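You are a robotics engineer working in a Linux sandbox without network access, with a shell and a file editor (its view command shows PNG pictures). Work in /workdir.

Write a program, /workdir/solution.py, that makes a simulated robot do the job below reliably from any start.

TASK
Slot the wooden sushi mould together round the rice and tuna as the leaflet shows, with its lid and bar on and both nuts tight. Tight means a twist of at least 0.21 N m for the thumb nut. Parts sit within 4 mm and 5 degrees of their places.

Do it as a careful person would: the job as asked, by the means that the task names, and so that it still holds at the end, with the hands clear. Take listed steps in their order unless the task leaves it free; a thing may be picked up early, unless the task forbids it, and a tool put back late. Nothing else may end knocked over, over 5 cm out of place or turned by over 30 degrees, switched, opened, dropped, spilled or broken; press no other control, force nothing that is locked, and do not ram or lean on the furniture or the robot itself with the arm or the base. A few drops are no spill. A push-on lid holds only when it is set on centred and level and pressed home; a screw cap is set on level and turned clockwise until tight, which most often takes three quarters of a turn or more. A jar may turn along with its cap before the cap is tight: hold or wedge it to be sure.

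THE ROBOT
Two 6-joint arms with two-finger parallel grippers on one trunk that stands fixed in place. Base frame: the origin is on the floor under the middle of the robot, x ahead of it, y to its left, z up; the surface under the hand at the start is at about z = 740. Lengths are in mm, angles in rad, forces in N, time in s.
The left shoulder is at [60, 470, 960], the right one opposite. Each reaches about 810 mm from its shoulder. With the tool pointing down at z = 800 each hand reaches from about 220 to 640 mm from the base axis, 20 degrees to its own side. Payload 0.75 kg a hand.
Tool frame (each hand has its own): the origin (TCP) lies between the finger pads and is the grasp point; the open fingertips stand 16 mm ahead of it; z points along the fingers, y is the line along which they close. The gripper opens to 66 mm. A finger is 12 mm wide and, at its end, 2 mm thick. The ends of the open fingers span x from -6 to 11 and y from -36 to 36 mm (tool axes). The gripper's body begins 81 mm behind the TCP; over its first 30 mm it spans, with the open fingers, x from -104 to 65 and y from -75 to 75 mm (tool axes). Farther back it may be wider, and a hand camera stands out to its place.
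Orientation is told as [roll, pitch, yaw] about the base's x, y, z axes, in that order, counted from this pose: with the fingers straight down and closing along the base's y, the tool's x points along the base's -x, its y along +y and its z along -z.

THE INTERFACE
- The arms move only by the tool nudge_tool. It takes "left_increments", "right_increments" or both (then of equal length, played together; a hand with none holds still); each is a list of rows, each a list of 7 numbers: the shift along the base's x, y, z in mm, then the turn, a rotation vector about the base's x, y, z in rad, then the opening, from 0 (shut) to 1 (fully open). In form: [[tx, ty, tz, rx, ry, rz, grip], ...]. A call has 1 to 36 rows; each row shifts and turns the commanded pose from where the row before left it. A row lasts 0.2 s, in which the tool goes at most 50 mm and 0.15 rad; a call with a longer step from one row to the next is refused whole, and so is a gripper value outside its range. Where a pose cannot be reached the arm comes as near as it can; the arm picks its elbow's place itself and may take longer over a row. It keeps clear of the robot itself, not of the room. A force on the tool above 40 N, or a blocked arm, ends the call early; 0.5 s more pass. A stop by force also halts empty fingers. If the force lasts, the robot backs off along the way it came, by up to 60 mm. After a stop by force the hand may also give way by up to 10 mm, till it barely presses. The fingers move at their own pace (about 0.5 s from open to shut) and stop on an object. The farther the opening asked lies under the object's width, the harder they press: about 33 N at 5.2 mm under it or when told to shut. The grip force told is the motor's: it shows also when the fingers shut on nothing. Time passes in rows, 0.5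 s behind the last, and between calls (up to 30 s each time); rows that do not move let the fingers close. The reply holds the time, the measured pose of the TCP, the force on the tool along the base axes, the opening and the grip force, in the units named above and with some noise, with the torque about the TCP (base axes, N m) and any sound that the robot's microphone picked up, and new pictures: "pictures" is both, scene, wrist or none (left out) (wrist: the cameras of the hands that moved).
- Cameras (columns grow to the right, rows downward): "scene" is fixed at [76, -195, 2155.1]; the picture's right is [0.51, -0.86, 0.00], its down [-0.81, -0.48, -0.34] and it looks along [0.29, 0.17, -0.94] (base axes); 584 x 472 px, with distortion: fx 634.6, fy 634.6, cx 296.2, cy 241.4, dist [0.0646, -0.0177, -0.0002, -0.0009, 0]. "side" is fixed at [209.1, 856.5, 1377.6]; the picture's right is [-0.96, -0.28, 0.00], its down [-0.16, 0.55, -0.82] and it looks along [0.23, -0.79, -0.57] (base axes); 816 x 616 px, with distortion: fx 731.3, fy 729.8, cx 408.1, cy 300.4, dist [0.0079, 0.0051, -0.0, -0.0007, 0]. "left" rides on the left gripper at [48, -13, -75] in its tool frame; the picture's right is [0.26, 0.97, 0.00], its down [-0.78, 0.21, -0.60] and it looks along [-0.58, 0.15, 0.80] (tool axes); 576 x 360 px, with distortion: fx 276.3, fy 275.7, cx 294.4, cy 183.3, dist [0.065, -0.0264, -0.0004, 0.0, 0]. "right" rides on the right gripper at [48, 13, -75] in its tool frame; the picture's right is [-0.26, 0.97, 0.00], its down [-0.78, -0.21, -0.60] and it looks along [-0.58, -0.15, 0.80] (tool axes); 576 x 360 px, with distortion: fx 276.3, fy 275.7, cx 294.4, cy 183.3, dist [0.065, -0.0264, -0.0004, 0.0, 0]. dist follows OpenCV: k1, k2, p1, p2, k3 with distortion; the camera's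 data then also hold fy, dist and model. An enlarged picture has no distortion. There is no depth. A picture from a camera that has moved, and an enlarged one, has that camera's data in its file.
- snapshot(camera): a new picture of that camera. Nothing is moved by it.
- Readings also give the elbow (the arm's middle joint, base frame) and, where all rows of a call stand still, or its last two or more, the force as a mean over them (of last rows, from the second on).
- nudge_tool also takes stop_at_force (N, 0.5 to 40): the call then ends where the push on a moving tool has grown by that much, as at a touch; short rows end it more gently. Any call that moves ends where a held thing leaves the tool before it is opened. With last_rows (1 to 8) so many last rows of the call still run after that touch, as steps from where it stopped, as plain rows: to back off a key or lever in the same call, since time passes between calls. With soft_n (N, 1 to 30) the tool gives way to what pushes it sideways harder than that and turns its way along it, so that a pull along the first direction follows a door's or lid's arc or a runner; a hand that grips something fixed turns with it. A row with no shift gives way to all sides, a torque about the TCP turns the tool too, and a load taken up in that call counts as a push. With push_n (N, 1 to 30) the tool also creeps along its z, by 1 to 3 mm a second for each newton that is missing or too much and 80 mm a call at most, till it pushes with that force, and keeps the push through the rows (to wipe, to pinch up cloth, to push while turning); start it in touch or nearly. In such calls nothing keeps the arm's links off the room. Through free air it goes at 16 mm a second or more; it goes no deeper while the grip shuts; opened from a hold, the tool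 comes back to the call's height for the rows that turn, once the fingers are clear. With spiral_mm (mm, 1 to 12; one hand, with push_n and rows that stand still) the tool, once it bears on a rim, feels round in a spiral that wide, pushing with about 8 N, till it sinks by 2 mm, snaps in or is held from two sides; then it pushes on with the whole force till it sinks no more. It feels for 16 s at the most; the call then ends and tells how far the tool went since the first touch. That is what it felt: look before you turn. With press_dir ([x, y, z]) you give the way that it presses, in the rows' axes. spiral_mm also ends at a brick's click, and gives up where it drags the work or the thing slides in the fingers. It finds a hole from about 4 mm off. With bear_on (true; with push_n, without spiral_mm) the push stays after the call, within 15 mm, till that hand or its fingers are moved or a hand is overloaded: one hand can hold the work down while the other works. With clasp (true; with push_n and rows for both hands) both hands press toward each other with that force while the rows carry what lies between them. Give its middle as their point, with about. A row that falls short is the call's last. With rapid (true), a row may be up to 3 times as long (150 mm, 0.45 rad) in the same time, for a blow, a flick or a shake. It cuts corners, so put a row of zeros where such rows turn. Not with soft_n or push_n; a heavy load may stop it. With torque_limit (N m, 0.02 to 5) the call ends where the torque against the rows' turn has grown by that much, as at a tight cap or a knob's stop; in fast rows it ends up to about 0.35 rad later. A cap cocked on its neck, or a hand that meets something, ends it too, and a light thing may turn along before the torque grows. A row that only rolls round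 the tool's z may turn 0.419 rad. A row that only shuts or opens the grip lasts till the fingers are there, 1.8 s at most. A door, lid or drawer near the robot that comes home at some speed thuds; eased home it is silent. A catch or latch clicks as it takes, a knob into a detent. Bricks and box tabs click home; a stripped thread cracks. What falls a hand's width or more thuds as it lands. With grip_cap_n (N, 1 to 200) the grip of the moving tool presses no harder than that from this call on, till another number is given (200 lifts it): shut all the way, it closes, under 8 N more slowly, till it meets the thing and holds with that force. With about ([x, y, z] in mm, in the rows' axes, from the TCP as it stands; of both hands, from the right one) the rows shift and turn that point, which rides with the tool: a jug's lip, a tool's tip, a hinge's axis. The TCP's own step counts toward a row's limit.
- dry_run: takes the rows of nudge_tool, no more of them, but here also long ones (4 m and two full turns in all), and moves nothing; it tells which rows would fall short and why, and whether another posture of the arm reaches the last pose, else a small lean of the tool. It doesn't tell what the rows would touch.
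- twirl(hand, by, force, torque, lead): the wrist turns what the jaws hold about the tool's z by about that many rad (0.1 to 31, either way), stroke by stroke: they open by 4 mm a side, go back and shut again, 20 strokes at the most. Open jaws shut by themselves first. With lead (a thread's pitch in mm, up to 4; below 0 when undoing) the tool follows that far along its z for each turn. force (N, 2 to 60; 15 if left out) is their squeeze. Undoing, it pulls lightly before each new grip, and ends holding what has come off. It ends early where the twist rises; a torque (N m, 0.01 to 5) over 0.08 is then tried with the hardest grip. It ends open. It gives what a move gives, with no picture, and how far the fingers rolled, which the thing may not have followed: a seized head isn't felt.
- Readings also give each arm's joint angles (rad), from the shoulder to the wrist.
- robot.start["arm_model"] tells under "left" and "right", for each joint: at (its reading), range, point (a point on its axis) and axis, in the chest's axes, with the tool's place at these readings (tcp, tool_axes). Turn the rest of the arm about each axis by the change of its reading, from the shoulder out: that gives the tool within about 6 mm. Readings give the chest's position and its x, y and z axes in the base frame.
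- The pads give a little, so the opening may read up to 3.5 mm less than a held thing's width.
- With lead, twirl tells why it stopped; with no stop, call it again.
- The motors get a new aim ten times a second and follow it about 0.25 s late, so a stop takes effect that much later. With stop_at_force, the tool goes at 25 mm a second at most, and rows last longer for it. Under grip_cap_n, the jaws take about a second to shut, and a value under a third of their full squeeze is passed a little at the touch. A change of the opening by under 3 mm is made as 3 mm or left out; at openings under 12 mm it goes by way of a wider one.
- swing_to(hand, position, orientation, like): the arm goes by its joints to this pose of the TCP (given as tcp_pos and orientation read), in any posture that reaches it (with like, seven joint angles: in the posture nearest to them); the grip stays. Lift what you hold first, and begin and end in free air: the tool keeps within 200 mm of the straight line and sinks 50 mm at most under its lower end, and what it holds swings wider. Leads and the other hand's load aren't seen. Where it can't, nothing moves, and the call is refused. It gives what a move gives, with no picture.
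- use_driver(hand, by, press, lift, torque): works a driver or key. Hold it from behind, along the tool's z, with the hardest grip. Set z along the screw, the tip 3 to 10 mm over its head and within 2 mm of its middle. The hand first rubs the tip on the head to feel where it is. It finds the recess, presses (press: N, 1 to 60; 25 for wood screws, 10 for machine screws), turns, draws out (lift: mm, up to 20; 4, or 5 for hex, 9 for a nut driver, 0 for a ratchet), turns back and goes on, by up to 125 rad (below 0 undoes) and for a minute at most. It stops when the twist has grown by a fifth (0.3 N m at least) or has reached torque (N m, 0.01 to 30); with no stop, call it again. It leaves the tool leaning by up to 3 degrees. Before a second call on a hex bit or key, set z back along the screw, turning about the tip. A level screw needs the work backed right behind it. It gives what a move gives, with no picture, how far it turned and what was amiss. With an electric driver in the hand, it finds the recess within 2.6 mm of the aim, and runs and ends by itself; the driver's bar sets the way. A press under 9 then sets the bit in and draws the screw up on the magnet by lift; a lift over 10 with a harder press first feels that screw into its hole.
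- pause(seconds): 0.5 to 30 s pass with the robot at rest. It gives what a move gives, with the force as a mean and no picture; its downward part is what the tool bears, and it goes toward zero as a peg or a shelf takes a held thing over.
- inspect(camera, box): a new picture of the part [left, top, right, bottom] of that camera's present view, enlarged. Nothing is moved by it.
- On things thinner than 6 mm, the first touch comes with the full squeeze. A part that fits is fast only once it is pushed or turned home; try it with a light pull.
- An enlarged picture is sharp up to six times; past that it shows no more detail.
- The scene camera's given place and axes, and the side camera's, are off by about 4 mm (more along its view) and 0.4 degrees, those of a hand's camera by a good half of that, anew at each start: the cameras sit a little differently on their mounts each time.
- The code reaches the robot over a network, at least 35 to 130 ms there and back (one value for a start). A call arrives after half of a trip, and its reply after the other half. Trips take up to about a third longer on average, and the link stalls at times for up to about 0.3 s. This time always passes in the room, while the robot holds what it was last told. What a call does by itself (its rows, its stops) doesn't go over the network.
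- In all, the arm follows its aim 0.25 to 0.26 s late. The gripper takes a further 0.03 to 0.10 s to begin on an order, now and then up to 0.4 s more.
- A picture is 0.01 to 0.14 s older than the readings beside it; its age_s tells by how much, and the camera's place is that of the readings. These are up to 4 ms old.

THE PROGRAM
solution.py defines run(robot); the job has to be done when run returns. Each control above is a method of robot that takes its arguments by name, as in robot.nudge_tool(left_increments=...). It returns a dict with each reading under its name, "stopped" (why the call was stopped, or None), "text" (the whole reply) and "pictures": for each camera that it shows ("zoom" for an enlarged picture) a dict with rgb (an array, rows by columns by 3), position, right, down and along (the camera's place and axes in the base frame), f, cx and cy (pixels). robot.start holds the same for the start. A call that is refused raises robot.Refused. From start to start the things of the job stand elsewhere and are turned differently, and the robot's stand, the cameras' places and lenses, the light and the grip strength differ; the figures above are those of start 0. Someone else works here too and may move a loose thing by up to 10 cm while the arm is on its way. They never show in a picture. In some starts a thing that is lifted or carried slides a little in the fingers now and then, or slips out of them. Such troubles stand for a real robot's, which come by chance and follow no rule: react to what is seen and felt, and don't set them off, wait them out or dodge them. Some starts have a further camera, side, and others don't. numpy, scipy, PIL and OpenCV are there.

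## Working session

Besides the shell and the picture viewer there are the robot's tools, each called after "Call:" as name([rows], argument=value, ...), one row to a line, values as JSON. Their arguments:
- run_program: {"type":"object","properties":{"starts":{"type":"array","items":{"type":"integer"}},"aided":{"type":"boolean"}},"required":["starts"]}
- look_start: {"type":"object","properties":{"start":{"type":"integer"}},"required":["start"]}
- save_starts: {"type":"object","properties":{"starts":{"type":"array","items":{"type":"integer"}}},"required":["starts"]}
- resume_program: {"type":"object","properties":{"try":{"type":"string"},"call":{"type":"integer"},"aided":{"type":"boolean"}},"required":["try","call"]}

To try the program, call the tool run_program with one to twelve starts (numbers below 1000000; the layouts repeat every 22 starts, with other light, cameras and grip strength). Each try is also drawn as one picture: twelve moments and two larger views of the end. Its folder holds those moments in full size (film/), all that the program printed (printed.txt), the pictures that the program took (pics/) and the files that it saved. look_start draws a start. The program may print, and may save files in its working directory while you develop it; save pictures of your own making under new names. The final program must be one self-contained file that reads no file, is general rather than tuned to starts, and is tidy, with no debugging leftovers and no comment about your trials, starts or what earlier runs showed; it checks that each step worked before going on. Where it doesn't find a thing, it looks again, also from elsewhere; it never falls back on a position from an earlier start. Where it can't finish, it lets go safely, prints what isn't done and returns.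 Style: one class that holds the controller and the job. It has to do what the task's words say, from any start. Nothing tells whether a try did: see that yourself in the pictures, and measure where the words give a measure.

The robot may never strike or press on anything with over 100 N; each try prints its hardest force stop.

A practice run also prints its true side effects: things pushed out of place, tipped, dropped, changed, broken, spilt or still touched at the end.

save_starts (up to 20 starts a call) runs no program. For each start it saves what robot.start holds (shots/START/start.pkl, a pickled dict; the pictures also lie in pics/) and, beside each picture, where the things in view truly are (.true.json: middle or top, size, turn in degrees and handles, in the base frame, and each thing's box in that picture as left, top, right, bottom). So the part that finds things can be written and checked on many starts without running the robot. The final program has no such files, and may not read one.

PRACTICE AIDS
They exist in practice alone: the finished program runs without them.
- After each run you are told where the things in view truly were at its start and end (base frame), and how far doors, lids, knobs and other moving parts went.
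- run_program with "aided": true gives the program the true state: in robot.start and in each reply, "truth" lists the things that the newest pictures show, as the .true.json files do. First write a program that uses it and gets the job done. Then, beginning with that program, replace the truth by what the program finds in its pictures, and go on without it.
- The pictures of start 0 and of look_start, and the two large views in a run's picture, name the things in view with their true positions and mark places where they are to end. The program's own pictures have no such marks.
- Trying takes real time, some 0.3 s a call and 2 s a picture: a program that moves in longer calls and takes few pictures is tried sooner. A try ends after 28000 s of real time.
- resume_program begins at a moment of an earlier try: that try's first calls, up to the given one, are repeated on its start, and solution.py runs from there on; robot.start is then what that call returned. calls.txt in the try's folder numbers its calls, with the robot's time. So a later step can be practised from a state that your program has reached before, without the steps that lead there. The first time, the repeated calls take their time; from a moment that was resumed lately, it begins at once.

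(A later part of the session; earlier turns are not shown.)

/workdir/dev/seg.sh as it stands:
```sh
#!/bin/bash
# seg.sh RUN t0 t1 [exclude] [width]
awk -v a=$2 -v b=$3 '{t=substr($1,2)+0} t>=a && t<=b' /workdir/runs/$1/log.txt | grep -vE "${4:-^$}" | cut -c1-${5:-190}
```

View /workdir/runs/045_start216/film.png

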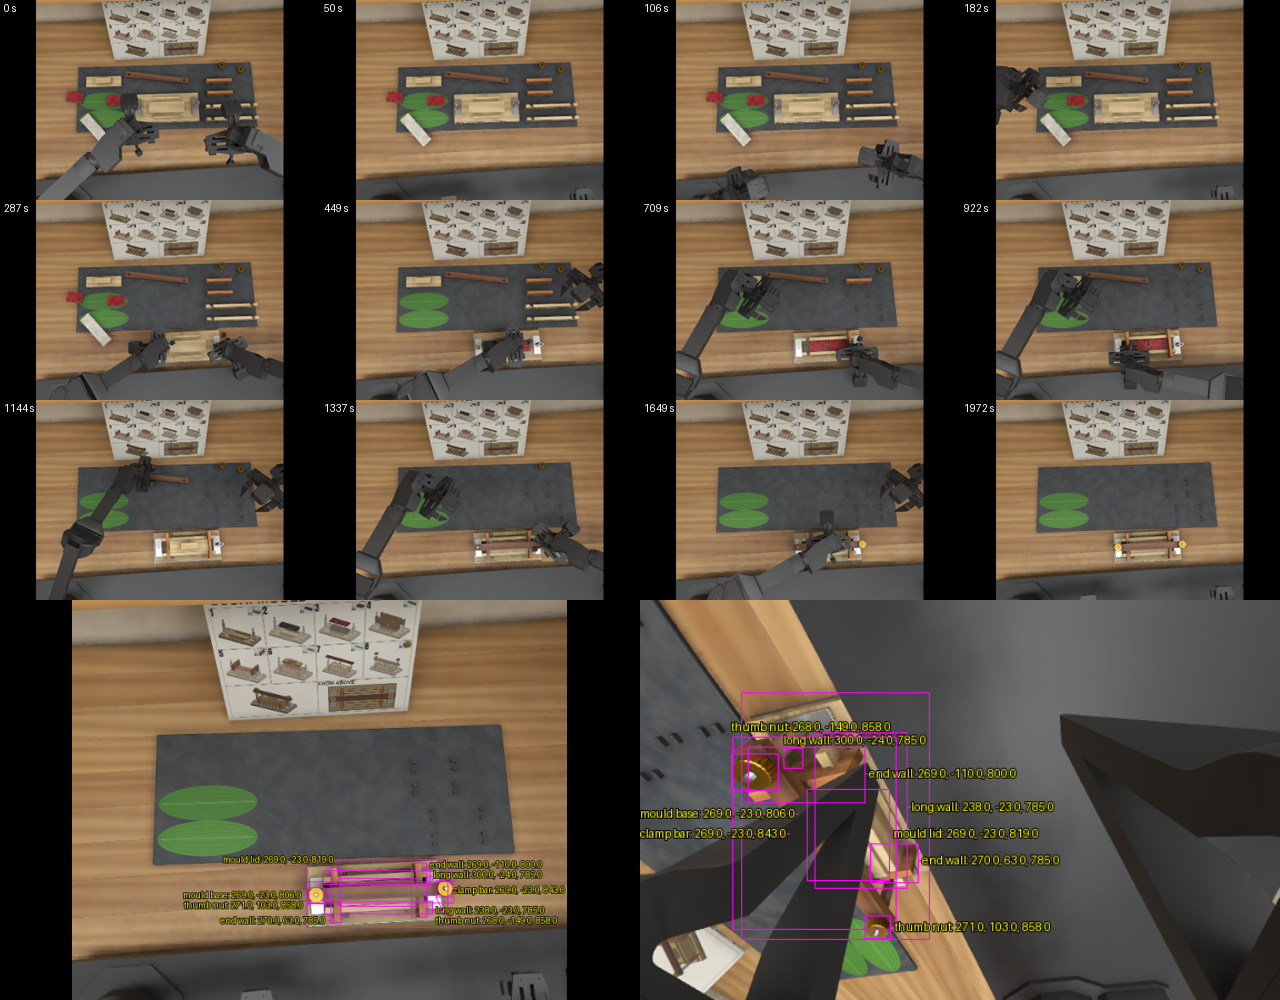

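```bash
cd /workdir; bash dev/seg.sh 045_start216 700 750 | cut -c1-220; echo ...; bash dev/seg.sh 045_start216 750 1070 'align|close_in' | cut -c1-200
```

```text
[700]   lower 40 [ 0.3 -1.3 -0.5] [0.5 1.4 0.6] [-2.3, -5.4, 1.6]
[700]   lower 35 [ 0.5 -2.2  2.1] [0.8 2.3 2.3] [0.4, -0.1, 6.3]
[702]   lower 31 [ 0.1 -2.9  3.1] [0.3 3.  3.5] [0.7, 0.4, 6.5]
[702]   lower 31 [ 0.1 -2.9  3.1] [0.3 3.  3.5] [0.7, 0.4, 6.5]
[709]   lower 31 [ 0.3 -0.7  0. ] [0.4 0.8 0.3] [-2.7, -3.7, 3.9]
[710]   lower 26 [-0.1 -2.7  1.2] [0.4 2.8 1.5] [1.1, 3.9, 6.3]
[711]   lower 22 [ 0.1 -1.5  1.8] [0.3 1.5 1.9] [0.1, 1.7, 8.4]
[712]   lower 17 [0.2 0.1 1.5] [0.5 0.2 1.7] [0.3, 0.4, 7.7]
[713]   lower 12 [-0.   0.2 -0.5] [0.3 0.2 0.6] [0.5, 1.6, 6.9]
[713]     pic 166 left boa86/50 end67/53 | bas53/671 | bas53/671 | bas53/671 | ERR[-0.   0.2  0. ] yaw 0.2 tilt 0.1/0
[713]     pic 167 right boa46/53 bas58/206 lon34/131 tun58/43 tun87/29 | boa54/53 bas57/206 tun62/43 tun89/29 | end63/67 | end69/67 | ERR[0.5 0.2 0.8] yaw -0.1 tilt 0.1/1
[713]     pic 168 left boa79/45 bas47/211 lon31/117 lon64/114 tun68/53 tun82/41 | boa78/45 bas46/211 lon64/114 tun69/53 tun83/41 | end79/116 | end81/116 | end79/116 | ERR[0.5 0.2 0.9] yaw -0
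[713]   hold [True, True] 10.9 [ -8.5   0.3 -49.    0.7  16.9  -0.5]
[713]   down [ 0.2  0.3 12. ] [ 0.6  0.4 12.1] bottom 12.48
[713]   excess 0.45
[713]   excess 0.45
[713]   excess 0.45
[720]     pic 169 left boa78/45 bas55/236 lon26/115 lon54/113 tun59/55 tun81/41 | boa78/45 bas55/236 lon53/113 tun64/55 tun79/41 | end81/157 | end81/157 | end77/157 | ERR[0.6 0.7 0.9] yaw -0
[720]     pic 170 right boa81/116 bas62/309 ric81/26 lon65/140 lon57/88 tun47/58 tun70/40 | end68/83 | end65/83 | end65/83 | ERR[0.4 0.2 0.5] yaw -0.3 tilt 0.5/0
[720]   RELEASED end wall True [ 0.6 -0.4 11.5 -0.4 -0.2 -0.6]
[724] travel right [ 253.6 -110.2  867. ] room 26 try 1 
[732]   press 5 [ 0.7  0.7 -9.9] [-3.1, -4.3, 17.4]
[739]   press [  2.8   2.1 -10.1] [-0.3, -1.3, 10.7]
[745]     pic 171 left boa85/50 | bas53/700 | bas53/700 | bas53/700 | ERR[-0.2  0.2  0. ] yaw 0.3 tilt 0.1/0
[745]   SHIFTED left end wall [-0.2 -0.1 -5.1  0.5 -0.2  0.1]
[745]     pic 172 left boa79/47 bas59/252 lon61/127 lon56/131 tun72/54 tun89/44 | end74/152 | end74/152 | end71/152 | ERR[-0.1  0.5  0.6] yaw 0.1 tilt 0.4/0
[745]     pic 173 right bas60/223 ric90/42 lon74/99 lon65/157 tun56/114 tun59/69 | end84/55 | end84/55 | end84/55 | ERR[-0.3  0.1  0.3] yaw 0.0 tilt 0.3/0
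[745]   PRESSED end wall True [ 0.3 -0.1  0.4 -0.  -0.3 -0.3]
[745]   sits end wall [0.3 0.4 0.7]
[745] FINISH end wall True [0.3 0.4 0.7]
[745] MARK seat5 call 414
[745] PLAN end wall right cost 2.0 direct [10.3  0.  48.6] pitch 0.45 roll 0 lie 0 gap 28
[748] travel right [ 547.8 -194.2  887.5] room 21 try 1 
...
[758]     pic 174 right boa81/115 bas63/153 end72/18 nut70/68 | end82/82 | end78/82 | end80/82 | ERR[1.2 0.4 0.1] yaw 0.2 tilt 0.4/0
[764]     pic 175 right boa90/34 nut78/15 | end74/149 | end71/149 | end74/149 | ERR[1.2 0.4 0.1] yaw 0.2 tilt 0.4/0
[767]     pic 176 right boa76/20 | end75/150 | end74/150 | end73/150 | ERR[1.2 0.4 0.1] yaw 0.2 tilt 0.4/0
[772]     pic 177 right boa84/41 bas66/23 nut73/26 | end71/83 | end79/83 | ERR[ 0.8 -0.   0.4] yaw 0.5 tilt 0.6/1
[772]   hold [True] 10.9 [ -9.2  -0.  -48.7   0.   25.7  -0. ]
[772]     pic 178 right boa88/41 bas68/23 end79/83 nut74/24 |
[772] travel right [263.   61.8 892.5] room 18 try 1 [[548, -193, 831], [452, -179, 829], [413, -146, 828], [403, -99, 828], [393, -45, 835], [355, 11, 883], [263, 62, 893]]
[786]     pic 179 left boa80/49 end68/128 | bas60/723 | bas59/723 | bas59/723 | ERR[-0.1  0.1  0. ] yaw 0.3 tilt 0.1/0
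[786]     pic 180 right boa68/133 bas56/145 lon66/118 lon89/21 tun54/72 tun53/44 | end72/82 | end71/82 | ERR[0.5 1.1 0.8] yaw 0.2 tilt 0.8/0
[786]     pic 181 left boa80/50 bas61/408 lon60/134 lon49/69 end55/70 tun69/31 | end66/130 | end66/130 | end66/130 | ERR[0.7 1.2 0.8] yaw 0.2 tilt 0.8/0
[786]   hold [True, True] 10.9 [ -9.5   0.1 -48.8   0.3  25.8  -0.3]
[790]     pic 182 right boa53/124 bas52/135 lon57/105 tun53/42 tun58/50 | end70/82 | end76/82 | ERR[0.4 1.4 1.2] yaw -0.5 tilt 0.3/0
[790]     pic 183 left boa82/66 bas56/489 lon64/163 lon54/94 end61/96 tun71/36 tun70/28 | end69/157 | end69/157 | end69/157 | ERR[0.5 1.5 0.9] yaw -0.5 tilt 0.3/0
[790]   hold [True, True] 10.9 [ -9.6   0.1 -48.9   0.3  25.8  -0.3]
[801]     pic 184 right boa56/122 bas51/141 lon62/106 tun65/41 tun49/49 | end70/82 | end74/82 | ERR[-0.2  0.6  0.8] yaw -0.7 tilt 0.3/0
[801]     pic 185 left boa85/66 bas57/496 lon65/161 lon53/93 end61/95 tun78/35 tun69/28 | end70/153 | end69/153 | end67/153 | ERR[-0.1  0.5  0.9] yaw -0.7 tilt 0.2/1
[801]   hold [True, True] 10.9 [ -9.6   0.1 -48.9   0.4  25.8  -0.3]
[802]   lower 49 [0.5 0.1 0.6] [0.7 0.1 0.6] [0.3, 1.7, 2.8]
[803]   lower 45 [0.5 0.2 2. ] [0.8 0.2 2.2] [-0.8, 0.3, 4.2]
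[805]   lower 40 [ 0.7 -1.2  4.3] [0.9 1.3 4.6] [0.0, -1.3, 6.5]
[805]   lower 40 [ 0.7 -1.2  4.3] [0.9 1.3 4.6] [0.0, -1.3, 6.5]
[812]   lower 40 [ 0.5 -1.8  1. ] [0.6 1.8 1.1] [0.7, 4.5, 6.2]
[813]   lower 35 [ 0.6 -1.9  5.2] [0.8 1.9 5.3] [-0.6, 2.9, 6.6]
[813]   lower 35 [ 0.6 -1.9  5.2] [0.8 1.9 5.3] [-0.6, 2.9, 6.6]
[820]   lower 35 [ 0.1 -0.  -1.4] [0.4 0.1 1.4] [1.3, 7.7, 3.8]
[820]   lower 31 [0.2 0.1 1.8] [0.5 0.2 2. ] [0.4, 3.7, 5.4]
[822]   lower 26 [0.2 0.6 2.9] [0.5 0.6 3. ] [-2.5, -7.8, 5.4]
[822]   lower 26 [0.2 0.6 2.9] [0.5 0.6 3. ] [-2.5, -7.8, 5.4]
[829]   lower 26 [ 0.3 -0.4 -2.1] [0.6 0.5 2.2] [2.9, 10.4, 4.9]
[830]   lower 21 [ 0.4 -0.5  2.6] [0.7 0.6 2.8] [-0.4, 0.3, 7.2]
[830]   lower 21 [ 0.4 -0.5  2.6] [0.7 0.6 2.8] [-0.4, 0.3, 7.2]
[837]   lower 21 [ 1.3 -0.2  1.5] [1.6 0.5 2.1] [-0.5, 4.8, 11.1]
[838]   lower 17 [ 1.4 -0.1  6.1] [1.7 0.4 6.6] [-1.2, 3.0, 12.5]
[838]   lower 17 [ 1.4 -0.1  6.1] [1.7 0.4 6.6] [-1.2, 3.0, 12.5]
[845]   lower 17 [1.8 0.1 5.7] [1.9 0.2 6.1] [-2.4, 1.3, 11.6]
[852]   lower 17 [2.  0.8 4.9] [2.2 0.8 5. ] [0.7, 10.2, 3.9]
[859]   lower 17 [1.9 1.2 4.1] [2.3 1.4 4.6] [1.7, 11.8, 4.5]
[859]     pic 186 left boa86/49 end42/76 | boa86/49 | bas52/669 | bas52/669 | bas53/669 | ERR[-0.2  0.3  0. ] yaw 0.1 tilt 0.1/0
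[859]     pic 187 right boa39/95 bas61/135 lon57/78 tun64/29 tun76/52 | bas64/135 lon60/78 tun67/29 tun76/52 | end74/75 | end78/75 | ERR[ 0.3  0.5 -0.6] yaw 0.4 tilt 0.9/4
[859]   SHIFTED left end wall [-1.2 -0.   1.   0.1  2.7 -0.3]
[859]     pic 188 left boa84/74 bas59/524 lon65/147 lon58/72 end66/66 tun78/37 tun89/19 | end62/111 | end67/111 | end59/111 | ERR[0.2 0.5 0.4] yaw 0.1 tilt 3.2/4
[859]   hold [True, True] 10.9 [ -8.6   0.2 -48.4   0.5  23.2  -0.5]
[859]   down [ 1.5  1.2 21.3] [ 1.8  2.7 24.4] bottom 12.6
[867]   SHIFTED right end wall [ 1.9 -0.8 -2.4 -0.9 -0.6  0.5]
[867]     pic 189 right boa54/99 bas49/142 lon27/97 tun57/41 tun81/51 | boa54/99 bas46/142 tun71/41 tun75/51 | end35/80 | end64/80 | ERR[-1.1  0.7 -0.4] yaw -0.5 tilt 1.3/1
[867]   SHIFTED left end wall [-2.4 -0.1  0.6 -0.1  1.1 -0.2]
[867]     pic 190 left boa84/67 bas60/490 lon20/160 lon33/93 end24/95 tun72/34 tun57/17 | boa84/67 bas58/490 tun72/34 tun57/17 | end65/151 | end64/151 | end63/151 | ERR[0.8 0.7 1.2] yaw -0.7
[867]   hold [True, True] 10.9 [ -8.6   0.2 -50.3  -0.5  22.7  -0.3]
[877]     pic 191 right boa56/104 bas49/140 lon35/101 tun76/47 tun78/51 | boa56/104 bas49/140 tun68/47 tun80/51 | end65/73 | end66/73 | ERR[0.7 0.3 0.2] yaw 0.1 tilt 0.3/1
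[877]     pic 192 left boa85/67 bas57/491 lon18/162 lon35/97 end28/95 tun64/34 tun54/26 | boa85/67 bas56/491 tun64/34 tun54/26 | end58/157 | end60/157 | end58/157 | ERR[0.7 0.4 0.4] yaw 0.0 
[877]   hold [True, True] 10.9 [ -8.7   0.2 -50.2  -0.5  22.9  -0.4]
[879]   lower 49 [0.1 0.6 0.8] [0.3 0.7 0.9] [0.0, 2.2, 3.0]
[880]   lower 44 [0.1 0.8 0.9] [0.3 0.9 1.1] [0.2, 0.2, 3.7]
[881]   lower 40 [1.  0.5 1.2] [1.4 0.7 1.5] [-1.9, -6.7, 3.8]
[882]   lower 35 [1.4 0.1 1.4] [2.1 0.3 1.7] [-2.2, -6.7, 5.4]
[884]   lower 30 [1.1 0.2 3.2] [1.5 0.4 3.6] [-1.8, -9.1, 5.4]
[884]   lower 30 [1.1 0.2 3.2] [1.5 0.4 3.6] [-1.8, -9.1, 5.4]
[891]   lower 30 [ 0.8 -0.8 -0.6] [1.1 0.9 0.8] [2.0, 7.9, 4.0]
[892]   lower 25 [ 1.2 -1.1  3.7] [1.4 1.3 4. ] [0.1, 1.7, 6.8]
[892]   lower 25 [ 1.2 -1.1  3.7] [1.4 1.3 4. ] [0.1, 1.7, 6.8]
[899]   lower 25 [ 0.8 -0.2 -1.5] [0.9 0.3 1.6] [1.0, 9.1, 6.4]
[900]   lower 20 [ 0.9 -0.5  3. ] [1.1 0.6 3.3] [-0.4, 1.9, 7.1]
[900]   lower 20 [ 0.9 -0.5  3. ] [1.1 0.6 3.3] [-0.4, 1.9, 7.1]
[906]   lower 20 [ 0.8 -2.2  1.6] [1.2 2.4 2.1] [2.0, 12.1, 6.6]
[908]   lower 16 [ 0.8 -2.3  6.3] [1.2 2.5 6.8] [0.0, 1.2, 9.3]
[908]   lower 16 [ 0.8 -2.3  6.3] [1.2 2.5 6.8] [0.0, 1.2, 9.3]
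[914]   lower 16 [ 1.2 -5.   4.4] [1.8 5.3 4.9] [-1.3, -0.4, 8.6]
[922]   lower 16 [ 0.7 -5.4  3.6] [1.4 5.6 3.9] [1.5, 1.8, -1.2]
[928]   lower 16 [ 0.9 -6.6  2.8] [1.6 6.8 3.1] [1.3, 1.0, -0.4]
[928]     pic 193 left boa84/49 end34/84 | boa84/49 | bas42/663 | bas42/663 | bas42/663 | ERR[ 0. -0.  0.] yaw 0.1 tilt 0.1/0
[928]     pic 194 scene boa75/230 end82/18 | bas32/857 | bas34/857 | bas33/857 | ERR[ 0. -0.  0.] yaw 0.1 tilt 0.1/0
[928]   SHIFTED right base [-0.3 -3.1  0.   0.   0.   1.4]
[928]     pic 195 right boa36/95 end50/66 | end50/66 | bas46/297 | bas47/297 | bas43/297 | ERR[ 3.1 -0.4  0. ] yaw 1.4 tilt 0.1/0
[928]   SHIFTED right end wall [ 5.9  0.4  0.6  0.5 -4.9  0.2]
[928]     pic 196 right boa35/95 bas51/120 lon27/83 tun62/30 tun50/47 | bas50/120 tun62/30 tun43/47 | bas51/120 tun62/30 | end44/70 | end65/70 | ERR[-4.4  0.9 -0.6] yaw -0.1 tilt 4.6/6
[928]   SHIFTED left end wall [-0.5 -0.1  0.9 -0.  -2.  -0.2]
[928]     pic 197 left boa84/74 bas40/527 lon35/154 lon30/70 end28/58 tun68/37 tun78/16 | boa85/74 | end63/117 | end63/117 | end63/117 | ERR[-3.   0.9  0.2] yaw -0.3 tilt 6.6/6
[928]   hold [True, True] 10.9 [ -9.2   0.3 -48.    0.   29.9  -0.3]
[928]   down [ 0.9 -3.6 20.1] [ 2.7  7.1 26.7] bottom 12.19
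[937]     pic 198 right boa56/149 bas43/157 lon28/110 tun46/41 tun70/46 | boa56/149 | end68/85 | end66/85 | ERR[-3.2  0.8  0.3] yaw -0.3 tilt 0.5/1
[937]     pic 199 left boa85/67 bas52/491 lon24/164 lon28/102 end33/94 tun60/34 tun56/26 | boa85/67 | end60/154 | end58/154 | end52/154 | ERR[-2.7  0.7  0.1] yaw -0.4 tilt 0.2/1
[937]   hold [True, True] 10.9 [ -9.3   0.3 -48.3   0.   29.1  -0.5]
[941]     pic 200 right boa58/147 bas38/156 lon35/114 tun41/41 tun79/46 | boa61/147 | end67/83 | end67/83 | ERR[-3.   0.8  1. ] yaw -0.6 tilt 0.2/0
[941]     pic 201 left boa86/67 bas43/500 lon21/162 lon43/99 end34/93 tun52/34 tun42/26 | boa86/67 | end60/153 | end58/153 | end58/153 | ERR[-2.8  1.   0.9] yaw -0.7 tilt 0.2/0
[941]   hold [True, True] 10.9 [ -9.3   0.4 -48.3   0.   29.1  -0.6]
[948]     pic 202 right boa54/149 bas39/156 lon30/116 tun45/41 tun74/45 | boa59/149 | end65/83 | end67/83 | ERR[-1.9  0.8 -0.1] yaw -0.5 tilt 0.3/0
[948]     pic 203 left boa85/66 bas42/494 lon22/161 lon49/98 end31/93 tun43/34 tun43/25 | boa84/66 | end60/153 | end62/153 | end60/153 | ERR[-2.   1.   0.9] yaw -0.5 tilt 0.2/0
[948]   hold [True, True] 10.9 [ -9.3   0.5 -48.3   0.1  29.1  -0.7]
[950]   lower 49 [ 0.6 -0.3  0.1] [0.8 0.4 0.1] [0.7, 1.1, 2.6]
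[951]   lower 45 [-0.6 -0.4  0.1] [0.7 0.4 0.2] [0.4, -1.7, 2.4]
[952]   lower 40 [0.2 0.6 0.8] [0.3 0.6 0.8] [0.4, 1.2, 2.4]
[954]   lower 35 [0.7 0.9 1.2] [0.8 0.9 1.2] [-0.6, -0.4, 2.6]
[955]   lower 31 [2.1 0.2 1.7] [2.3 0.3 1.9] [0.1, 0.1, 3.1]
[956]   lower 26 [2.5 0.7 4. ] [2.8 0.8 4.3] [-0.3, 1.9, 6.3]
[956]   lower 26 [2.5 0.7 4. ] [2.8 0.8 4.3] [-0.3, 1.9, 6.3]
[963]   lower 26 [ 1.6  2.  -0.9] [1.9 2.2 1.2] [0.6, 6.1, 4.7]
[964]   lower 21 [2.  1.4 3.4] [2.6 1.5 3.7] [0.5, 4.6, 5.8]
[964]   lower 21 [2.  1.4 3.4] [2.6 1.5 3.7] [0.5, 4.6, 5.8]
[971]   lower 21 [ 1.7 -0.3 -0.3] [2.  0.5 0.6] [-1.4, 0.0, 3.1]
[972]   lower 17 [ 1.9 -0.4  3.2] [2.4 0.5 3.4] [0.3, 4.6, 5.7]
[972]   lower 17 [ 1.9 -0.4  3.2] [2.4 0.5 3.4] [0.3, 4.6, 5.7]
[979]   lower 17 [ 1.6 -0.4 -0.7] [2.1 0.6 1. ] [0.9, 7.9, 3.0]
[980]   lower 12 [ 1.6 -0.5  3.7] [2.2 0.7 4. ] [0.6, 3.7, 3.8]
[980]   lower 12 [ 1.6 -0.5  3.7] [2.2 0.7 4. ] [0.6, 3.7, 3.8]
[987]   lower 12 [ 1.9  0.8 -1.5] [2.7 1.1 2.1] [0.8, 7.2, 3.8]
[987]   SHIFTED left base [ 0.1  2.8 -0.  -0.  -0.  -1.3]
[987]     pic 204 left boa85/50 end71/71 | bas48/678 | bas48/678 | bas48/678 | ERR[-2.8  0.1 -0. ] yaw 0.2 tilt 0.1/0
[987]     pic 205 right boa31/97 bas63/137 lon30/87 tun63/26 tun75/51 | bas62/137 tun65/26 tun69/51 | end60/75 | end69/75 | ERR[-0.2  0.4  0. ] yaw -1.0 tilt 0.8/1
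[987]     pic 206 left boa85/74 bas56/539 lon61/152 lon66/60 end44/38 tun59/38 tun83/19 | boa85/74 bas56/539 lon63/152 lon59/60 tun60/38 tun83/19 | end72/108 | end72/108 | end71/108 | ERR[-0
[987]   hold [True, True] 10.9 [ -9.2   0.5 -48.    0.2  28.8  -0.6]
[987]   down [ 1.5  0.4 11.1] [ 3.5  0.9 11.8] bottom 12.34
[987]   excess 1.35
[989]   excess 1.46
[990]   excess 1.37
[997]     pic 207 left boa85/74 bas54/538 lon61/154 lon60/95 end42/37 tun64/37 tun48/27 | boa85/74 bas55/538 lon64/154 lon60/95 tun63/37 tun47/27 | end71/151 | end70/151 | end71/151 | ERR[0.
[997]     pic 208 right boa57/187 bas55/243 lon82/130 lon68/64 tun61/34 tun49/44 | end64/84 | end62/84 | end65/84 | ERR[0.3 0.1 0.5] yaw -0.2 tilt 1.5/2
[997]   RELEASED end wall True [ 0.8 -1.7 11.4 -1.3  0.6  1.7]
[1000] travel right [291.6  62.6 866.3] room 26 try 1 
[1008]   press 5 [ 1.8  3.6 -4.6] [-2.5, -5.1, 11.6]
[1015]   press [ 2.6  4.6 -6.1] [1.3, 7.1, 1.9]
[1020]     pic 209 left boa85/49 | bas52/683 | bas52/683 | bas52/683 | ERR[-0.1 -0.   0. ] yaw 0.1 tilt 0.1/0
[1020]   SHIFTED left end wall [-0.3  0.  -2.   0.5  0.2 -0.2]
[1020]     pic 210 left boa84/74 bas54/548 lon68/173 lon64/68 end36/25 tun74/26 tun64/31 | boa84/74 bas53/548 lon63/173 lon62/68 tun75/26 tun64/31 | end68/150 | end67/150 | end67/150 | ERR[0
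[1020]     pic 211 right boa83/232 bas58/287 lon77/100 lon71/62 tun64/18 tun67/34 | end71/79 | end73/79 | end73/79 | ERR[-0.2  0.5  0.5] yaw -0.1 tilt 0.6/1
[1020]   PRESSED end wall True [ 0.3 -0.6  3.4 -0.3  0.5  0.8]
[1024] travel right [289.   62.4 858.3] room 24 try 1 
[1030]   press 9 [3.1 1.7 1.7] [-3.2, -9.1, 14.0]
[1037]   press [ 3.5  2.8 -1.8] [2.8, 11.7, 1.9]
[1043]     pic 212 left boa85/49 | bas49/657 | bas49/657 | bas49/657 | ERR[-0.1 -0.1  0. ] yaw 0.2 tilt 0.1/0
[1043]     pic 213 left boa84/73 bas54/530 lon58/162 lon65/63 end41/23 tun82/19 tun83/26 | boa84/73 bas54/530 lon58/162 lon60/63 tun79/19 tun81/26 | end70/153 | end69/153 | end69/153 | ERR[0
[1043]     pic 214 right boa82/222 bas59/296 lon65/114 lon73/67 tun30/21 tun75/39 | boa83/222 bas58/296 lon67/114 lon77/67 tun72/39 | end53/112 | end57/112 | end59/112 | ERR[0.  0.5 0.9] yaw
[1043]   PRESSED end wall True [ 0.5 -0.5  0.8  0.  -0.3  0.1]
[1046] travel right [302.2 -37.5 857.6] room 22 try 1 
[1056]   press 5 [ 0.5 -0.7 -0.6] [-1.1, 0.3, 14.6]
[1063]   press [ 1.4 -0.5 -0.7] [-4.2, -6.5, 7.8]
[1068]     pic 215 left boa85/49 | bas54/702 | bas53/702 | bas53/702 | ERR[0. 0. 0.] yaw 0.2 tilt 0.1/0
[1068]     pic 216 left boa85/57 bas62/448 lon49/100 end34/74 end72/110 tun80/29 tun87/24 | boa85/57 bas62/448 lon49/100 end69/110 tun80/29 tun84/24 | lon68/130 | lon69/130 | lon69/130 | ERR
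[1068]     pic 217 right boa82/148 bas64/169 bar78/38 lon69/57 end72/62 tun71/49 tun66/53 | lon74/112 | lon69/112 | lon68/112 | ERR[ 0.4  1.1 -0. ] yaw -0.4 tilt 0.1/0
[1068]   PRESSED long wall True [ 0.5 -0.3 -0.   0.1 -0.   0.4]
[1068]   sits end wall [0.5 0.6 0.9]
[1068] FINISH end wall True [0.5 0.6 0.9]
[1068] MARK seat6 call 558
[1068] PLAN lid left cost 0.3 direct [ 6.1  0.  34.3] pitch 0.15 roll 0 lie 0 gap 40
[1068] travel right [ 408.1 -231.4  985.3] room 26 try 1 
```

```bash
cd /workdir; ls; ls dev | head -100; wc -l dev/main.py solution.py; ls runs | tail -30
```

```text
dev
pics
runs
shots
solution.py
start0
__pycache__
clean_v042.py
dimfit.py
e.py
ed.py
exp1.py
exp2.py
exp3.py
exp5.py
exp9.py
fingerfit.py
fingerfit2.py
geom.py
head.py
kin.py
layouts.py
main.py
main_041_backup.py
main_v042.py
main_v045.py
mont.py
offl1.py
regress.py
rep.sh
seg.sh
strip.py
tools.py
tune.py
util.py
  2277 dev/main.py
  2201 solution.py
  4478 total
041_start149
041_start162
041_start168
041_start42
042_start200
042_start201
042_start202
042_start203
042_start204
042_start205
042_start206
042_start207
042_start208
042_start209
042_start210
042_start211
043_start204
044_start204
045_start204
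045_start207
045_start212
045_start213
045_start214
045_start215
045_start216
045_start217
045_start218
045_start219
045_start220
045_start221
```

```bash
cd /workdir/dev; sed -n 1,420p main.py
```

```text
"""Slots the wooden sushi mould together round the rice and tuna, and screws its nuts tight."""
import collections
import contextlib
import functools
import itertools

import cv2
import numpy as np
from scipy.linalg import block_diag
from scipy.optimize import linprog
from scipy.spatial.transform import Rotation

X, Y, Z = np.eye(3)
SIGNS = np.array(list(itertools.product((-1, 1), repeat=3)))


class Record:
    """A few named values."""

    def __init__(self, **values):
        vars(self).update(values)


class Setback(Exception):
    """A step has not worked."""


# ------------------------------------------------------------------ poses (4 x 4, mm)

def pose(place=(0, 0, 0), turn=(0, 0, 0)):
    """The pose with this origin and this rotation vector or matrix."""
    out, turn = np.eye(4), np.array(turn, float)
    out[:3, :3] = turn if turn.ndim == 2 else cv2.Rodrigues(turn)[0]
    out[:3, 3] = place
    return out


def lifted(frame, rise):
    return pose(Z * rise) @ frame


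def inverse(frame):
    return pose(-frame[:3, :3].T @ frame[:3, 3], frame[:3, :3].T)


def rotvec(matrix):
    return Rotation.from_matrix(matrix[:3, :3]).as_rotvec()


def offset(start, end):
    """Shift and turn from one pose to another, in the axes of the first."""
    step = inverse(start) @ end
    return np.r_[step[:3, 3], rotvec(step)]


def moved(frame, step):
    """The pose after a shift and turn in its own axes."""
    return frame @ pose(step[:3], step[3:])


def carried(frame):
    """The matrix that takes small steps of a parent to those of this child frame."""
    back = frame[:3, :3].T
    return np.block([[back, back @ np.cross(frame[:3, 3], np.eye(3))], [np.zeros((3, 3)), back]])


def apply(frame, points):
    return np.asarray(points, float) @ frame[:3, :3].T + frame[:3, 3]


def norm(vectors):
    return np.linalg.norm(vectors, axis=-1)


def unit(vectors):
    return vectors / (norm(vectors)[..., None] + 1e-12)


def heading(vector):
    return np.arctan2(vector[1], vector[0])


def wrap(angle, period=2 * np.pi):
    return (angle + period / 2) % period - period / 2


def spread(shift, turn):
    """The covariance of a pose, from deviations in mm and degrees."""
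    return np.diag(np.r_[np.ones(3) * shift, np.ones(3) * np.radians(turn)] ** 2)


def bent(start, end, bends, count):
    """Points along curves from start to end; each row of bends tells how one of them bulges near either end."""
    share = np.linspace(0, 1, count)[:, None]
    bulges = np.c_[3 * share * (1 - share) ** 2, 3 * share ** 2 * (1 - share)]
    return start + share * (end - start) + bulges @ bends.reshape(-1, 2, 3)


def least(costs, scatter, random):
    """The numbers, within about this scatter of zero, that cost least; costs takes many rows of them at once."""
    middle = 0 * scatter
    for _ in range(6):
        tries = middle + scatter * random.standard_normal((120, len(scatter)))
        best = tries[np.argsort(costs(tries))[:15]]
        middle, scatter = best.mean(0), best.std(0) + 3
    return best[0]


# ------------------------------------------------------------------ solids and their edges

SPACING = 2.5


def strung(start, end):
    """Evenly spaced points between two ends."""
    count = max(1, round(norm(end - start) / SPACING))
    return start + np.outer((np.arange(count) + 0.5) / count, end - start)


def wedge(corners, bevel=0.0):
    """A convex six-sided piece, from its corners in the order of SIGNS."""
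    planes, edges = {}, []
    for axis, sign in itertools.product(range(3), (-1, 1)):
        face = corners[SIGNS[:, axis] == sign]
        normal = unit(np.cross(face[3] - face[0], face[2] - face[1]))
        normal *= np.sign(normal @ (face.mean(0) - corners.mean(0)))
        planes[axis, sign] = np.r_[normal, -normal @ face.mean(0)]
    for one, two in itertools.combinations(planes, 2):
        if one[0] != two[0]:
            start, end = corners[(SIGNS[:, one[0]] == one[1]) & (SIGNS[:, two[0]] == two[1])]
            trim = (bevel + 0.3) * unit(end - start)
            edges.append([[*point, *planes[one][:3], *planes[two][:3]] for point in strung(start + trim, end - trim)])
    return Record(planes=np.array(list(planes.values())), edges=edges, bevel=bevel, corners=corners, round=False)


def block(length, width, bottom, top, x=0.0, y=0.0, bevel=0.0):
    return wedge((x, y, (bottom + top) / 2) + SIGNS * (length, width, top - bottom) / 2, bevel)


def rod(diameter, bottom, top, x=0.0, bevel=0.0):
    """An upright cylinder."""
    count = max(16, round(np.pi * diameter / SPACING))
    angles = np.arange(count) * 2 * np.pi / count
    radials = np.c_[np.cos(angles), np.sin(angles), np.zeros(count)]
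    sides = np.c_[radials, -diameter / 2 * np.cos(np.pi / count) - x * radials[:, 0]]
    edges = [[[*(diameter / 2 * radial + (x, 0, height)), *end, *radial] for radial in arc]
             for height, end in ((bottom, -Z), (top, Z)) for arc in np.array_split(radials, 4)]
    return Record(planes=np.r_[sides, [[0, 0, -1, bottom], [0, 0, 1, -top]]], edges=edges, bevel=bevel,
                  corners=block(diameter, diameter, bottom, top, x).corners, round=True)


def clearance(model, points):
    """About how far each point lies outside the solid (below zero: inside)."""
    return np.min([(points @ piece.planes[:, :3].T + piece.planes[:, 3]).max(-1) for piece in model.pieces], 0)


def solid(pieces, holes=(), creased=True, rough=0.3):
    """A solid, with points along its edges and the normals of the two faces at each.

    Of a solid that is not creased only the silhouette shows in pictures. Its true edges may lie
    as far from these as it is rough.
    """
    model = Record(pieces=pieces, creased=creased, rough=rough)
    edges = [(edge, piece.bevel, index >= len(pieces)) for index, piece in enumerate([*pieces, *holes])
             for edge in piece.edges]
    rows = np.array([[*row, bevel, bore, number] for number, (edge, bevel, bore) in enumerate(edges) for row in edge])
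    points, first, second, bore = rows[:, :3], rows[:, 3:6], rows[:, 6:9], rows[:, 10] > 0
    probes = points + 0.2 * np.array([first - second, second - first, first + second])
    keep = (clearance(model, probes) > 0).all(0) | bore
    model.points, model.first, model.second = points[keep], first[keep], np.where(bore[:, None], -second, second)[keep]
    model.bevel, model.bore, model.edge = rows[keep, 9], bore[keep], rows[keep, 11].astype(int)
    corners = np.concatenate([piece.corners for piece in pieces])
    model.low, model.high = corners.min(0), corners.max(0)
    model.middle, model.size = (model.low + model.high) / 2, model.high - model.low
    model.box = model.middle + SIGNS * model.size / 2
    model.probes = np.concatenate([model.points[::max(3, len(model.points) // 300)],
                                   *(piece.corners for piece in pieces if not piece.round)])
    counts = (model.size / 5).clip(3, 10).astype(int)
    grid = np.array(list(itertools.product(*map(np.linspace, model.low, model.high, counts))))
    model.stuff = grid[clearance(model, grid) < 0.1]
    return model


def separation(one, two, frame):
    """About how far apart two solids are, up to 30 mm, given the second one's pose in the first."""
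    gap = 30.0
    if norm(apply(frame, two.middle) - one.middle) < (norm(one.size) + norm(two.size)) / 2 + gap:
        for model, points in ((one, apply(frame, two.probes)), (two, apply(inverse(frame), one.probes))):
            points = points[(np.abs(points - model.middle) < model.size / 2 + gap).all(1)]
            gap = clearance(model, points).min(initial=gap) if len(points) else gap
    return gap


def hides(model, eye, points, margin=0.0):
    """Which of the points the solid, grown by the margin, hides from the eye (all in its frame)."""
    hidden = np.zeros(len(points), bool)
    for piece in model.pieces:
        normals, levels = piece.planes[:, :3], piece.planes[:, 3] - margin + 0.3 * piece.bevel
        start, slope = points @ normals.T + levels, (eye - points) @ normals.T
        share = -start / np.where(np.abs(slope) < 1e-9, 1e-9, slope)
        entering = slope <= -1e-9
        hidden |= np.where(entering, share, 0).max(1) < np.where(entering, 1, share).min(1).clip(max=1)
    return hidden


def tops(model, frame, points):
    """The height of the solid, which has this pose, over each point; zero beside it."""
    found, feet = np.zeros(len(points)), apply(inverse(frame), points[:, :2] @ (X, Y))
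    for piece in model.pieces:
        slope = piece.planes[:, :3] @ frame[2, :3] + 1e-9
        heights = -(feet @ piece.planes[:, :3].T + piece.planes[:, 3]) / slope
        top = heights[:, slope > 0].min(1)
        found = np.maximum(found, top * (heights[:, slope < 0].max(1) < top))
    return found


def lie(frame):
    """The quarter turns about its length (0 to 3) in which a solid with this pose lies."""
    return round(np.arctan2(frame[2, 1], frame[2, 2]) / (np.pi / 2)) % 4


def leaning(frame):
    """By what angle a solid with this pose is off lying level on any of its sides."""
    return np.arccos(np.abs(frame[2, :3]).max().clip(max=1))


def level(model, place, turn, quarters=0):
    """The pose of a solid that lies level, with the middle of its underside at this place."""
    frame = pose(turn=X * quarters * np.pi / 2) @ pose(-model.middle)
    return pose(place, Z * turn) @ lifted(frame, -apply(frame, model.box)[:, 2].min())


def outline(model, eye):
    """The edges that face the eye, as rows of a point, the edge's direction, its number and its roughness."""
    sight = unit(eye - model.points)
    facing = np.c_[(sight * model.first).sum(1), (sight * model.second).sum(1)]
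    along, normal = unit(np.cross(model.first, model.second)), unit(model.first + model.second)
    grazing = unit(np.cross(along, sight))
    grazing *= np.sign((grazing * normal).sum(1))[:, None]
    rim = (facing.min(1) < 0.05) & ~model.bore
    normal = np.where(rim[:, None], grazing, normal)
    points = model.points + model.bevel[:, None] * (normal - model.first - model.second)
    keep = (np.where(model.bore, facing[:, 0], facing.max(1)) > 0.05) & (rim | model.creased)
    parts = [np.c_[points, along, model.edge, normal][keep]]
    for piece in model.pieces:
        middle, half = piece.corners.mean(0), np.ptp(piece.corners, axis=0) / 2
        away = norm((eye - middle)[:2])
        for side in (-1, 1) if piece.round and away > 1.2 * half[0] else ():
            radial = pose(turn=Z * (heading(eye - middle) + side * np.arccos(half[0] / away)))[:3, 0]
            flank, reach = middle + half[0] * radial, Z * (half[2] - piece.bevel - 0.5)
            number = model.edge.max() + len(parts)
            parts.append([[*point, *Z, number, *radial] for point in strung(flank - reach, flank + reach)])
    rows = np.concatenate(parts)
    rows = rows[~hides(model, eye, rows[:, :3] + 0.3 * rows[:, 7:], -0.1), :7]
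    return np.c_[rows, np.full(len(rows), model.rough)]


# ------------------------------------------------------------------ finding a solid's edges in a picture

def picture_frame(picture):
    axes = np.c_[picture['right'], picture['down'], picture['along']]
    return pose(picture['position'], Rotation.from_matrix(axes).as_matrix())


def make_view(picture):
    """An undistorted picture as log brightness and two colour differences, so that edges count by contrast."""
    mixing = np.array([[0.58, 0.58, 0.58], [1.2, -1.2, 0], [0.7, 0.7, -1.4]], np.float32)
    image = cv2.GaussianBlur(np.log(picture['rgb'].astype(np.float32) + 25) @ mixing.T, (0, 0), 0.9)
    return Record(rgb=picture['rgb'], image=image, frame=picture_frame(picture), f=picture['f'],
                  centre=np.array([picture['cx'], picture['cy']]), size=np.array(image.shape[1::-1]))


def project(view, points):
    """Pixels of points given in the camera's frame."""
    return view.f * points[..., :2] / np.maximum(points[..., 2:], 1e-3) + view.centre


def in_picture(view, points, border=3):
    pixels = project(view, points)
    return (points[..., 2] > 20) & ((pixels > border) & (pixels < view.size - 1 - border)).all(-1)


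def sample(image, pixels):
    flat = pixels.astype(np.float32).reshape(len(pixels), -1, 2)
    values = cv2.remap(image, flat[..., 0], flat[..., 1], cv2.INTER_LINEAR, borderMode=cv2.BORDER_REPLICATE)
    return values.reshape(pixels.shape[:-1] + image.shape[2:])


def crossings(view, frame, edges):
    """Pixels of edge points, a stride across the edge at each, and the strides that a step of the solid moves it."""
    points, along = edges[:, :3], edges[:, 3:6]
    seen = apply(frame, points)
    pixels = project(view, seen)
    across = unit(project(view, apply(frame, points + 0.1 * along)) - pixels)[:, ::-1] * (-1, 1)
    slope = np.c_[across * view.f, -((pixels - view.centre) * across).sum(1)] / seen[:, 2:] @ frame[:3, :3]
    stride = (edges[:, 7:] * view.f / seen[:, 2:]).clip(1)
    return pixels, across * stride, np.c_[slope, np.cross(points, slope)] / stride


def edge_strengths(view, pixels, across, steps):
    """How clearly (0 to 1) an edge of the expected direction lies at each step across."""
    lines = pixels[:, None] + steps[None, :, None] * across[:, None]
    aside = across[:, None, ::-1] * (-2.5, 2.5)
    one, two, three = (np.gradient(sample(view.image, lines + side * aside), 0.5, axis=1) for side in (-1, 0, 1))
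    power = ((one + two + three) ** 2).sum(2)
    peak = (power > np.roll(power, 1, 1)) & (power >= np.roll(power, -1, 1))
    peak[:, [0, -1]] = False
    agreed = np.maximum((one * three).sum(2), 0)
    rival = cv2.dilate(agreed, np.ones((1, 21)))
    return peak * agreed / (agreed + 0.025 ** 2 + 0.1 * rival)


def fit_edges(view, frames, edges, doubt, random):
    """Fits the poses of solids in the camera's frame, given guesses and their joint covariance.

    Many guesses climb to ever sharper edges at once, and the best is refined. The result tells the
    poses, their covariance, and for each solid the share of its edges that the picture bears out.
    """
    guesses, firmness = frames, np.linalg.inv(doubt)
    owner = np.concatenate([np.full(len(each), index) for index, each in enumerate(edges)])
    fellows = np.concatenate([np.bincount(number)[number] for number in (each[:, 6].astype(int) for each in edges)])
    rough = np.concatenate([each[:, 7] * view.f / apply(frame, each[:, :3])[:, 2]
                            for frame, each in zip(frames, edges)])
    noise, share = 0.6 ** 2 + fellows * rough.clip(0.3, 1) ** 2, 1 / np.sqrt(fellows)
    rows, blur = np.arange(len(owner)), 100.0
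    for scatter in (1.0, 0.3, 0.0):
        pixels, across, jacobians = zip(*(crossings(view, frame, each) for frame, each in zip(frames, edges)))
        pixels, across, jacobian = np.concatenate(pixels), np.concatenate(across), block_diag(*jacobians)
        blur = min(blur / 4, np.percentile(np.sqrt(((jacobian @ doubt) * jacobian).sum(1)), 90))
        reach = round(3 * blur) + 4
        steps = np.arange(-reach, reach + 0.1, 0.5)
        strength = edge_strengths(view, pixels, across, steps)
        home = np.concatenate([offset(frame, guess) for frame, guess in zip(frames, guesses)])
        count = int(min(15 * blur ** 2, 400)) if scatter and blur > 0.8 else 1
        tries = scatter * random.standard_normal((count, len(home))) @ np.linalg.cholesky(doubt).T
        tries[0] = 0
        gain = np.linalg.inv(0.6 * (jacobian.T / noise) @ jacobian + firmness)
        for width in [each for each in (8.0, 4.0, 2.0) if each < blur] + [1.2, 0.8]:
            kernel = np.exp(-0.5 * ((steps[:, None] - steps) / width) ** 2)
            mass = strength @ kernel
            pull = ((strength * steps) @ kernel - mass * steps) / (mass + 0.25) / noise[:, None]
            for _ in range(5):
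                index = (2 * (tries @ jacobian.T + reach) + 0.5).astype(int).clip(0, len(steps) - 1)
                tries += (pull[rows, index] @ jacobian - (tries - home) @ firmness) @ gain
        found = mass[rows, index].clip(max=1)
        best = np.argmax(found @ share - 0.25 * (((tries - home) @ firmness) * (tries - home)).sum(1))
        frames = [moved(frame, step) for frame, step in zip(frames, tries[best].reshape(-1, 6))]
    found = found[best]
    return Record(frames=frames, support=np.bincount(owner, found * share) / np.bincount(owner, share),
                  doubt=np.linalg.inv((jacobian.T * (found / (found + 0.25) / noise)) @ jacobian + firmness),
                  found=found, pixels=pixels)


# ------------------------------------------------------------------ finding a solid anywhere on the table

TABLE, CELL = 740.0, 2.0
GRID = np.stack(np.meshgrid(np.arange(170, 800, CELL), np.arange(-650, 650, CELL)), -1)


def from_above(view, frame, image, height):
    """A picture's values over the cells of the table, for what lies at this height; zero outside it."""
    points = apply(inverse(frame), np.dstack([GRID, np.full(GRID.shape[:2], TABLE + height)]))
    return (sample(image.astype(np.float32), project(view, points)).T * in_picture(view, points, 0).T).T


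def over(cells, points):
    """The values of a map of the table under these points."""
    return sample(cells, (points[..., :2] - GRID[0, 0]) / CELL)


def widened(relief, reach):
    """A map of heights with all on it grown by so many mm."""
    return cv2.dilate(relief, cv2.getStructuringElement(cv2.MORPH_ELLIPSE, (2 * round(reach / CELL) + 1,) * 2))


def settle(model, places, turns, relief, random):
    """The poses in which a solid comes to rest on a map of heights, from these turns and places of its middle."""
    def heights(matrices):
        points = (np.r_[model.probes[::2], model.stuff] - model.middle) @ matrices.transpose(0, 2, 1)
        return (over(relief, points + places[:, None]) - points[..., 2]).max(1)

    lowest = heights(turns)
    for size in np.geomspace(0.15, 0.005, 50):
        tries = Rotation.from_rotvec(size * random.standard_normal(places.shape) * (1, 1, 0)).as_matrix() @ turns
        reached = heights(tries)
        turns, lowest = np.where((reached < lowest)[:, None, None], tries, turns), np.minimum(reached, lowest)
    middles = [pose((*place[:2], height), turn) for place, height, turn in zip(places, lowest, turns)]
    return np.array(middles) @ pose(-model.middle)


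def likeness(view, frame, free, colour):
    """How much (0 to 1) each pixel has this colour, which is told against that of the table in the free pixels."""
    cells = from_above(view, frame, view.image, 0)[(from_above(view, frame, free, 0) > 0.9) & (GRID[..., 0] < 700)]
    if len(cells) < 100:
        return 0 * free
    table = np.median(cells[cells[:, 2] >= np.percentile(cells[:, 2], 90) - 0.25], 0)
    leeway = np.array([0.2, 0.025, 0.06]) + 0.2 * np.abs(colour)
    return 1 / (1 + (((view.image - table - colour) / leeway) ** 2).mean(2)) ** 2


def blots(cells, length, width, rounded):
    """Where the map is high inside an outline of this size and low round it, as (score, x, y, turn), best first."""
    half = np.hypot(length, width) / 2 + 10
    x, y = np.meshgrid(*[np.arange(-(half // CELL), half // CELL + 1) * CELL] * 2)
    turns = np.linspace(0, np.pi, 1 if rounded else int(np.clip(2 * length / min(width, 20), 12, 60)), endpoint=False)
    scores = []
    for turn in turns:
        along, across = x * np.cos(turn) + y * np.sin(turn), y * np.cos(turn) - x * np.sin(turn)
        ends = (np.hypot(x, y) if rounded else abs(along)) - length / 2
        flanks = ends if rounded else abs(across) - width / 2
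        outside = np.maximum(ends, flanks)
        rim = (outside > 1) & (outside < 9)
        inner, *outer = (mask / mask.sum() for mask in (outside < -1, rim & (ends >= flanks), rim & (flanks >= ends)))
        scores.append(cv2.filter2D(cells, -1, inner - 0.3 * outer[0] - 0.5 * outer[1], borderType=cv2.BORDER_CONSTANT))
    best, turn, found = np.max(scores, 0).ravel(), turns[np.argmax(scores, 0)].ravel(), []
    places = GRID.reshape(-1, 2) @ (1, 1j)
    while len(found) < 3 and best.max() > 0.05:
        index = best.argmax()
        found.append((best[index], places[index].real, places[index].imag, turn[index]))
        away = (places - places[index]) * np.exp(-1j * turn[index])
```

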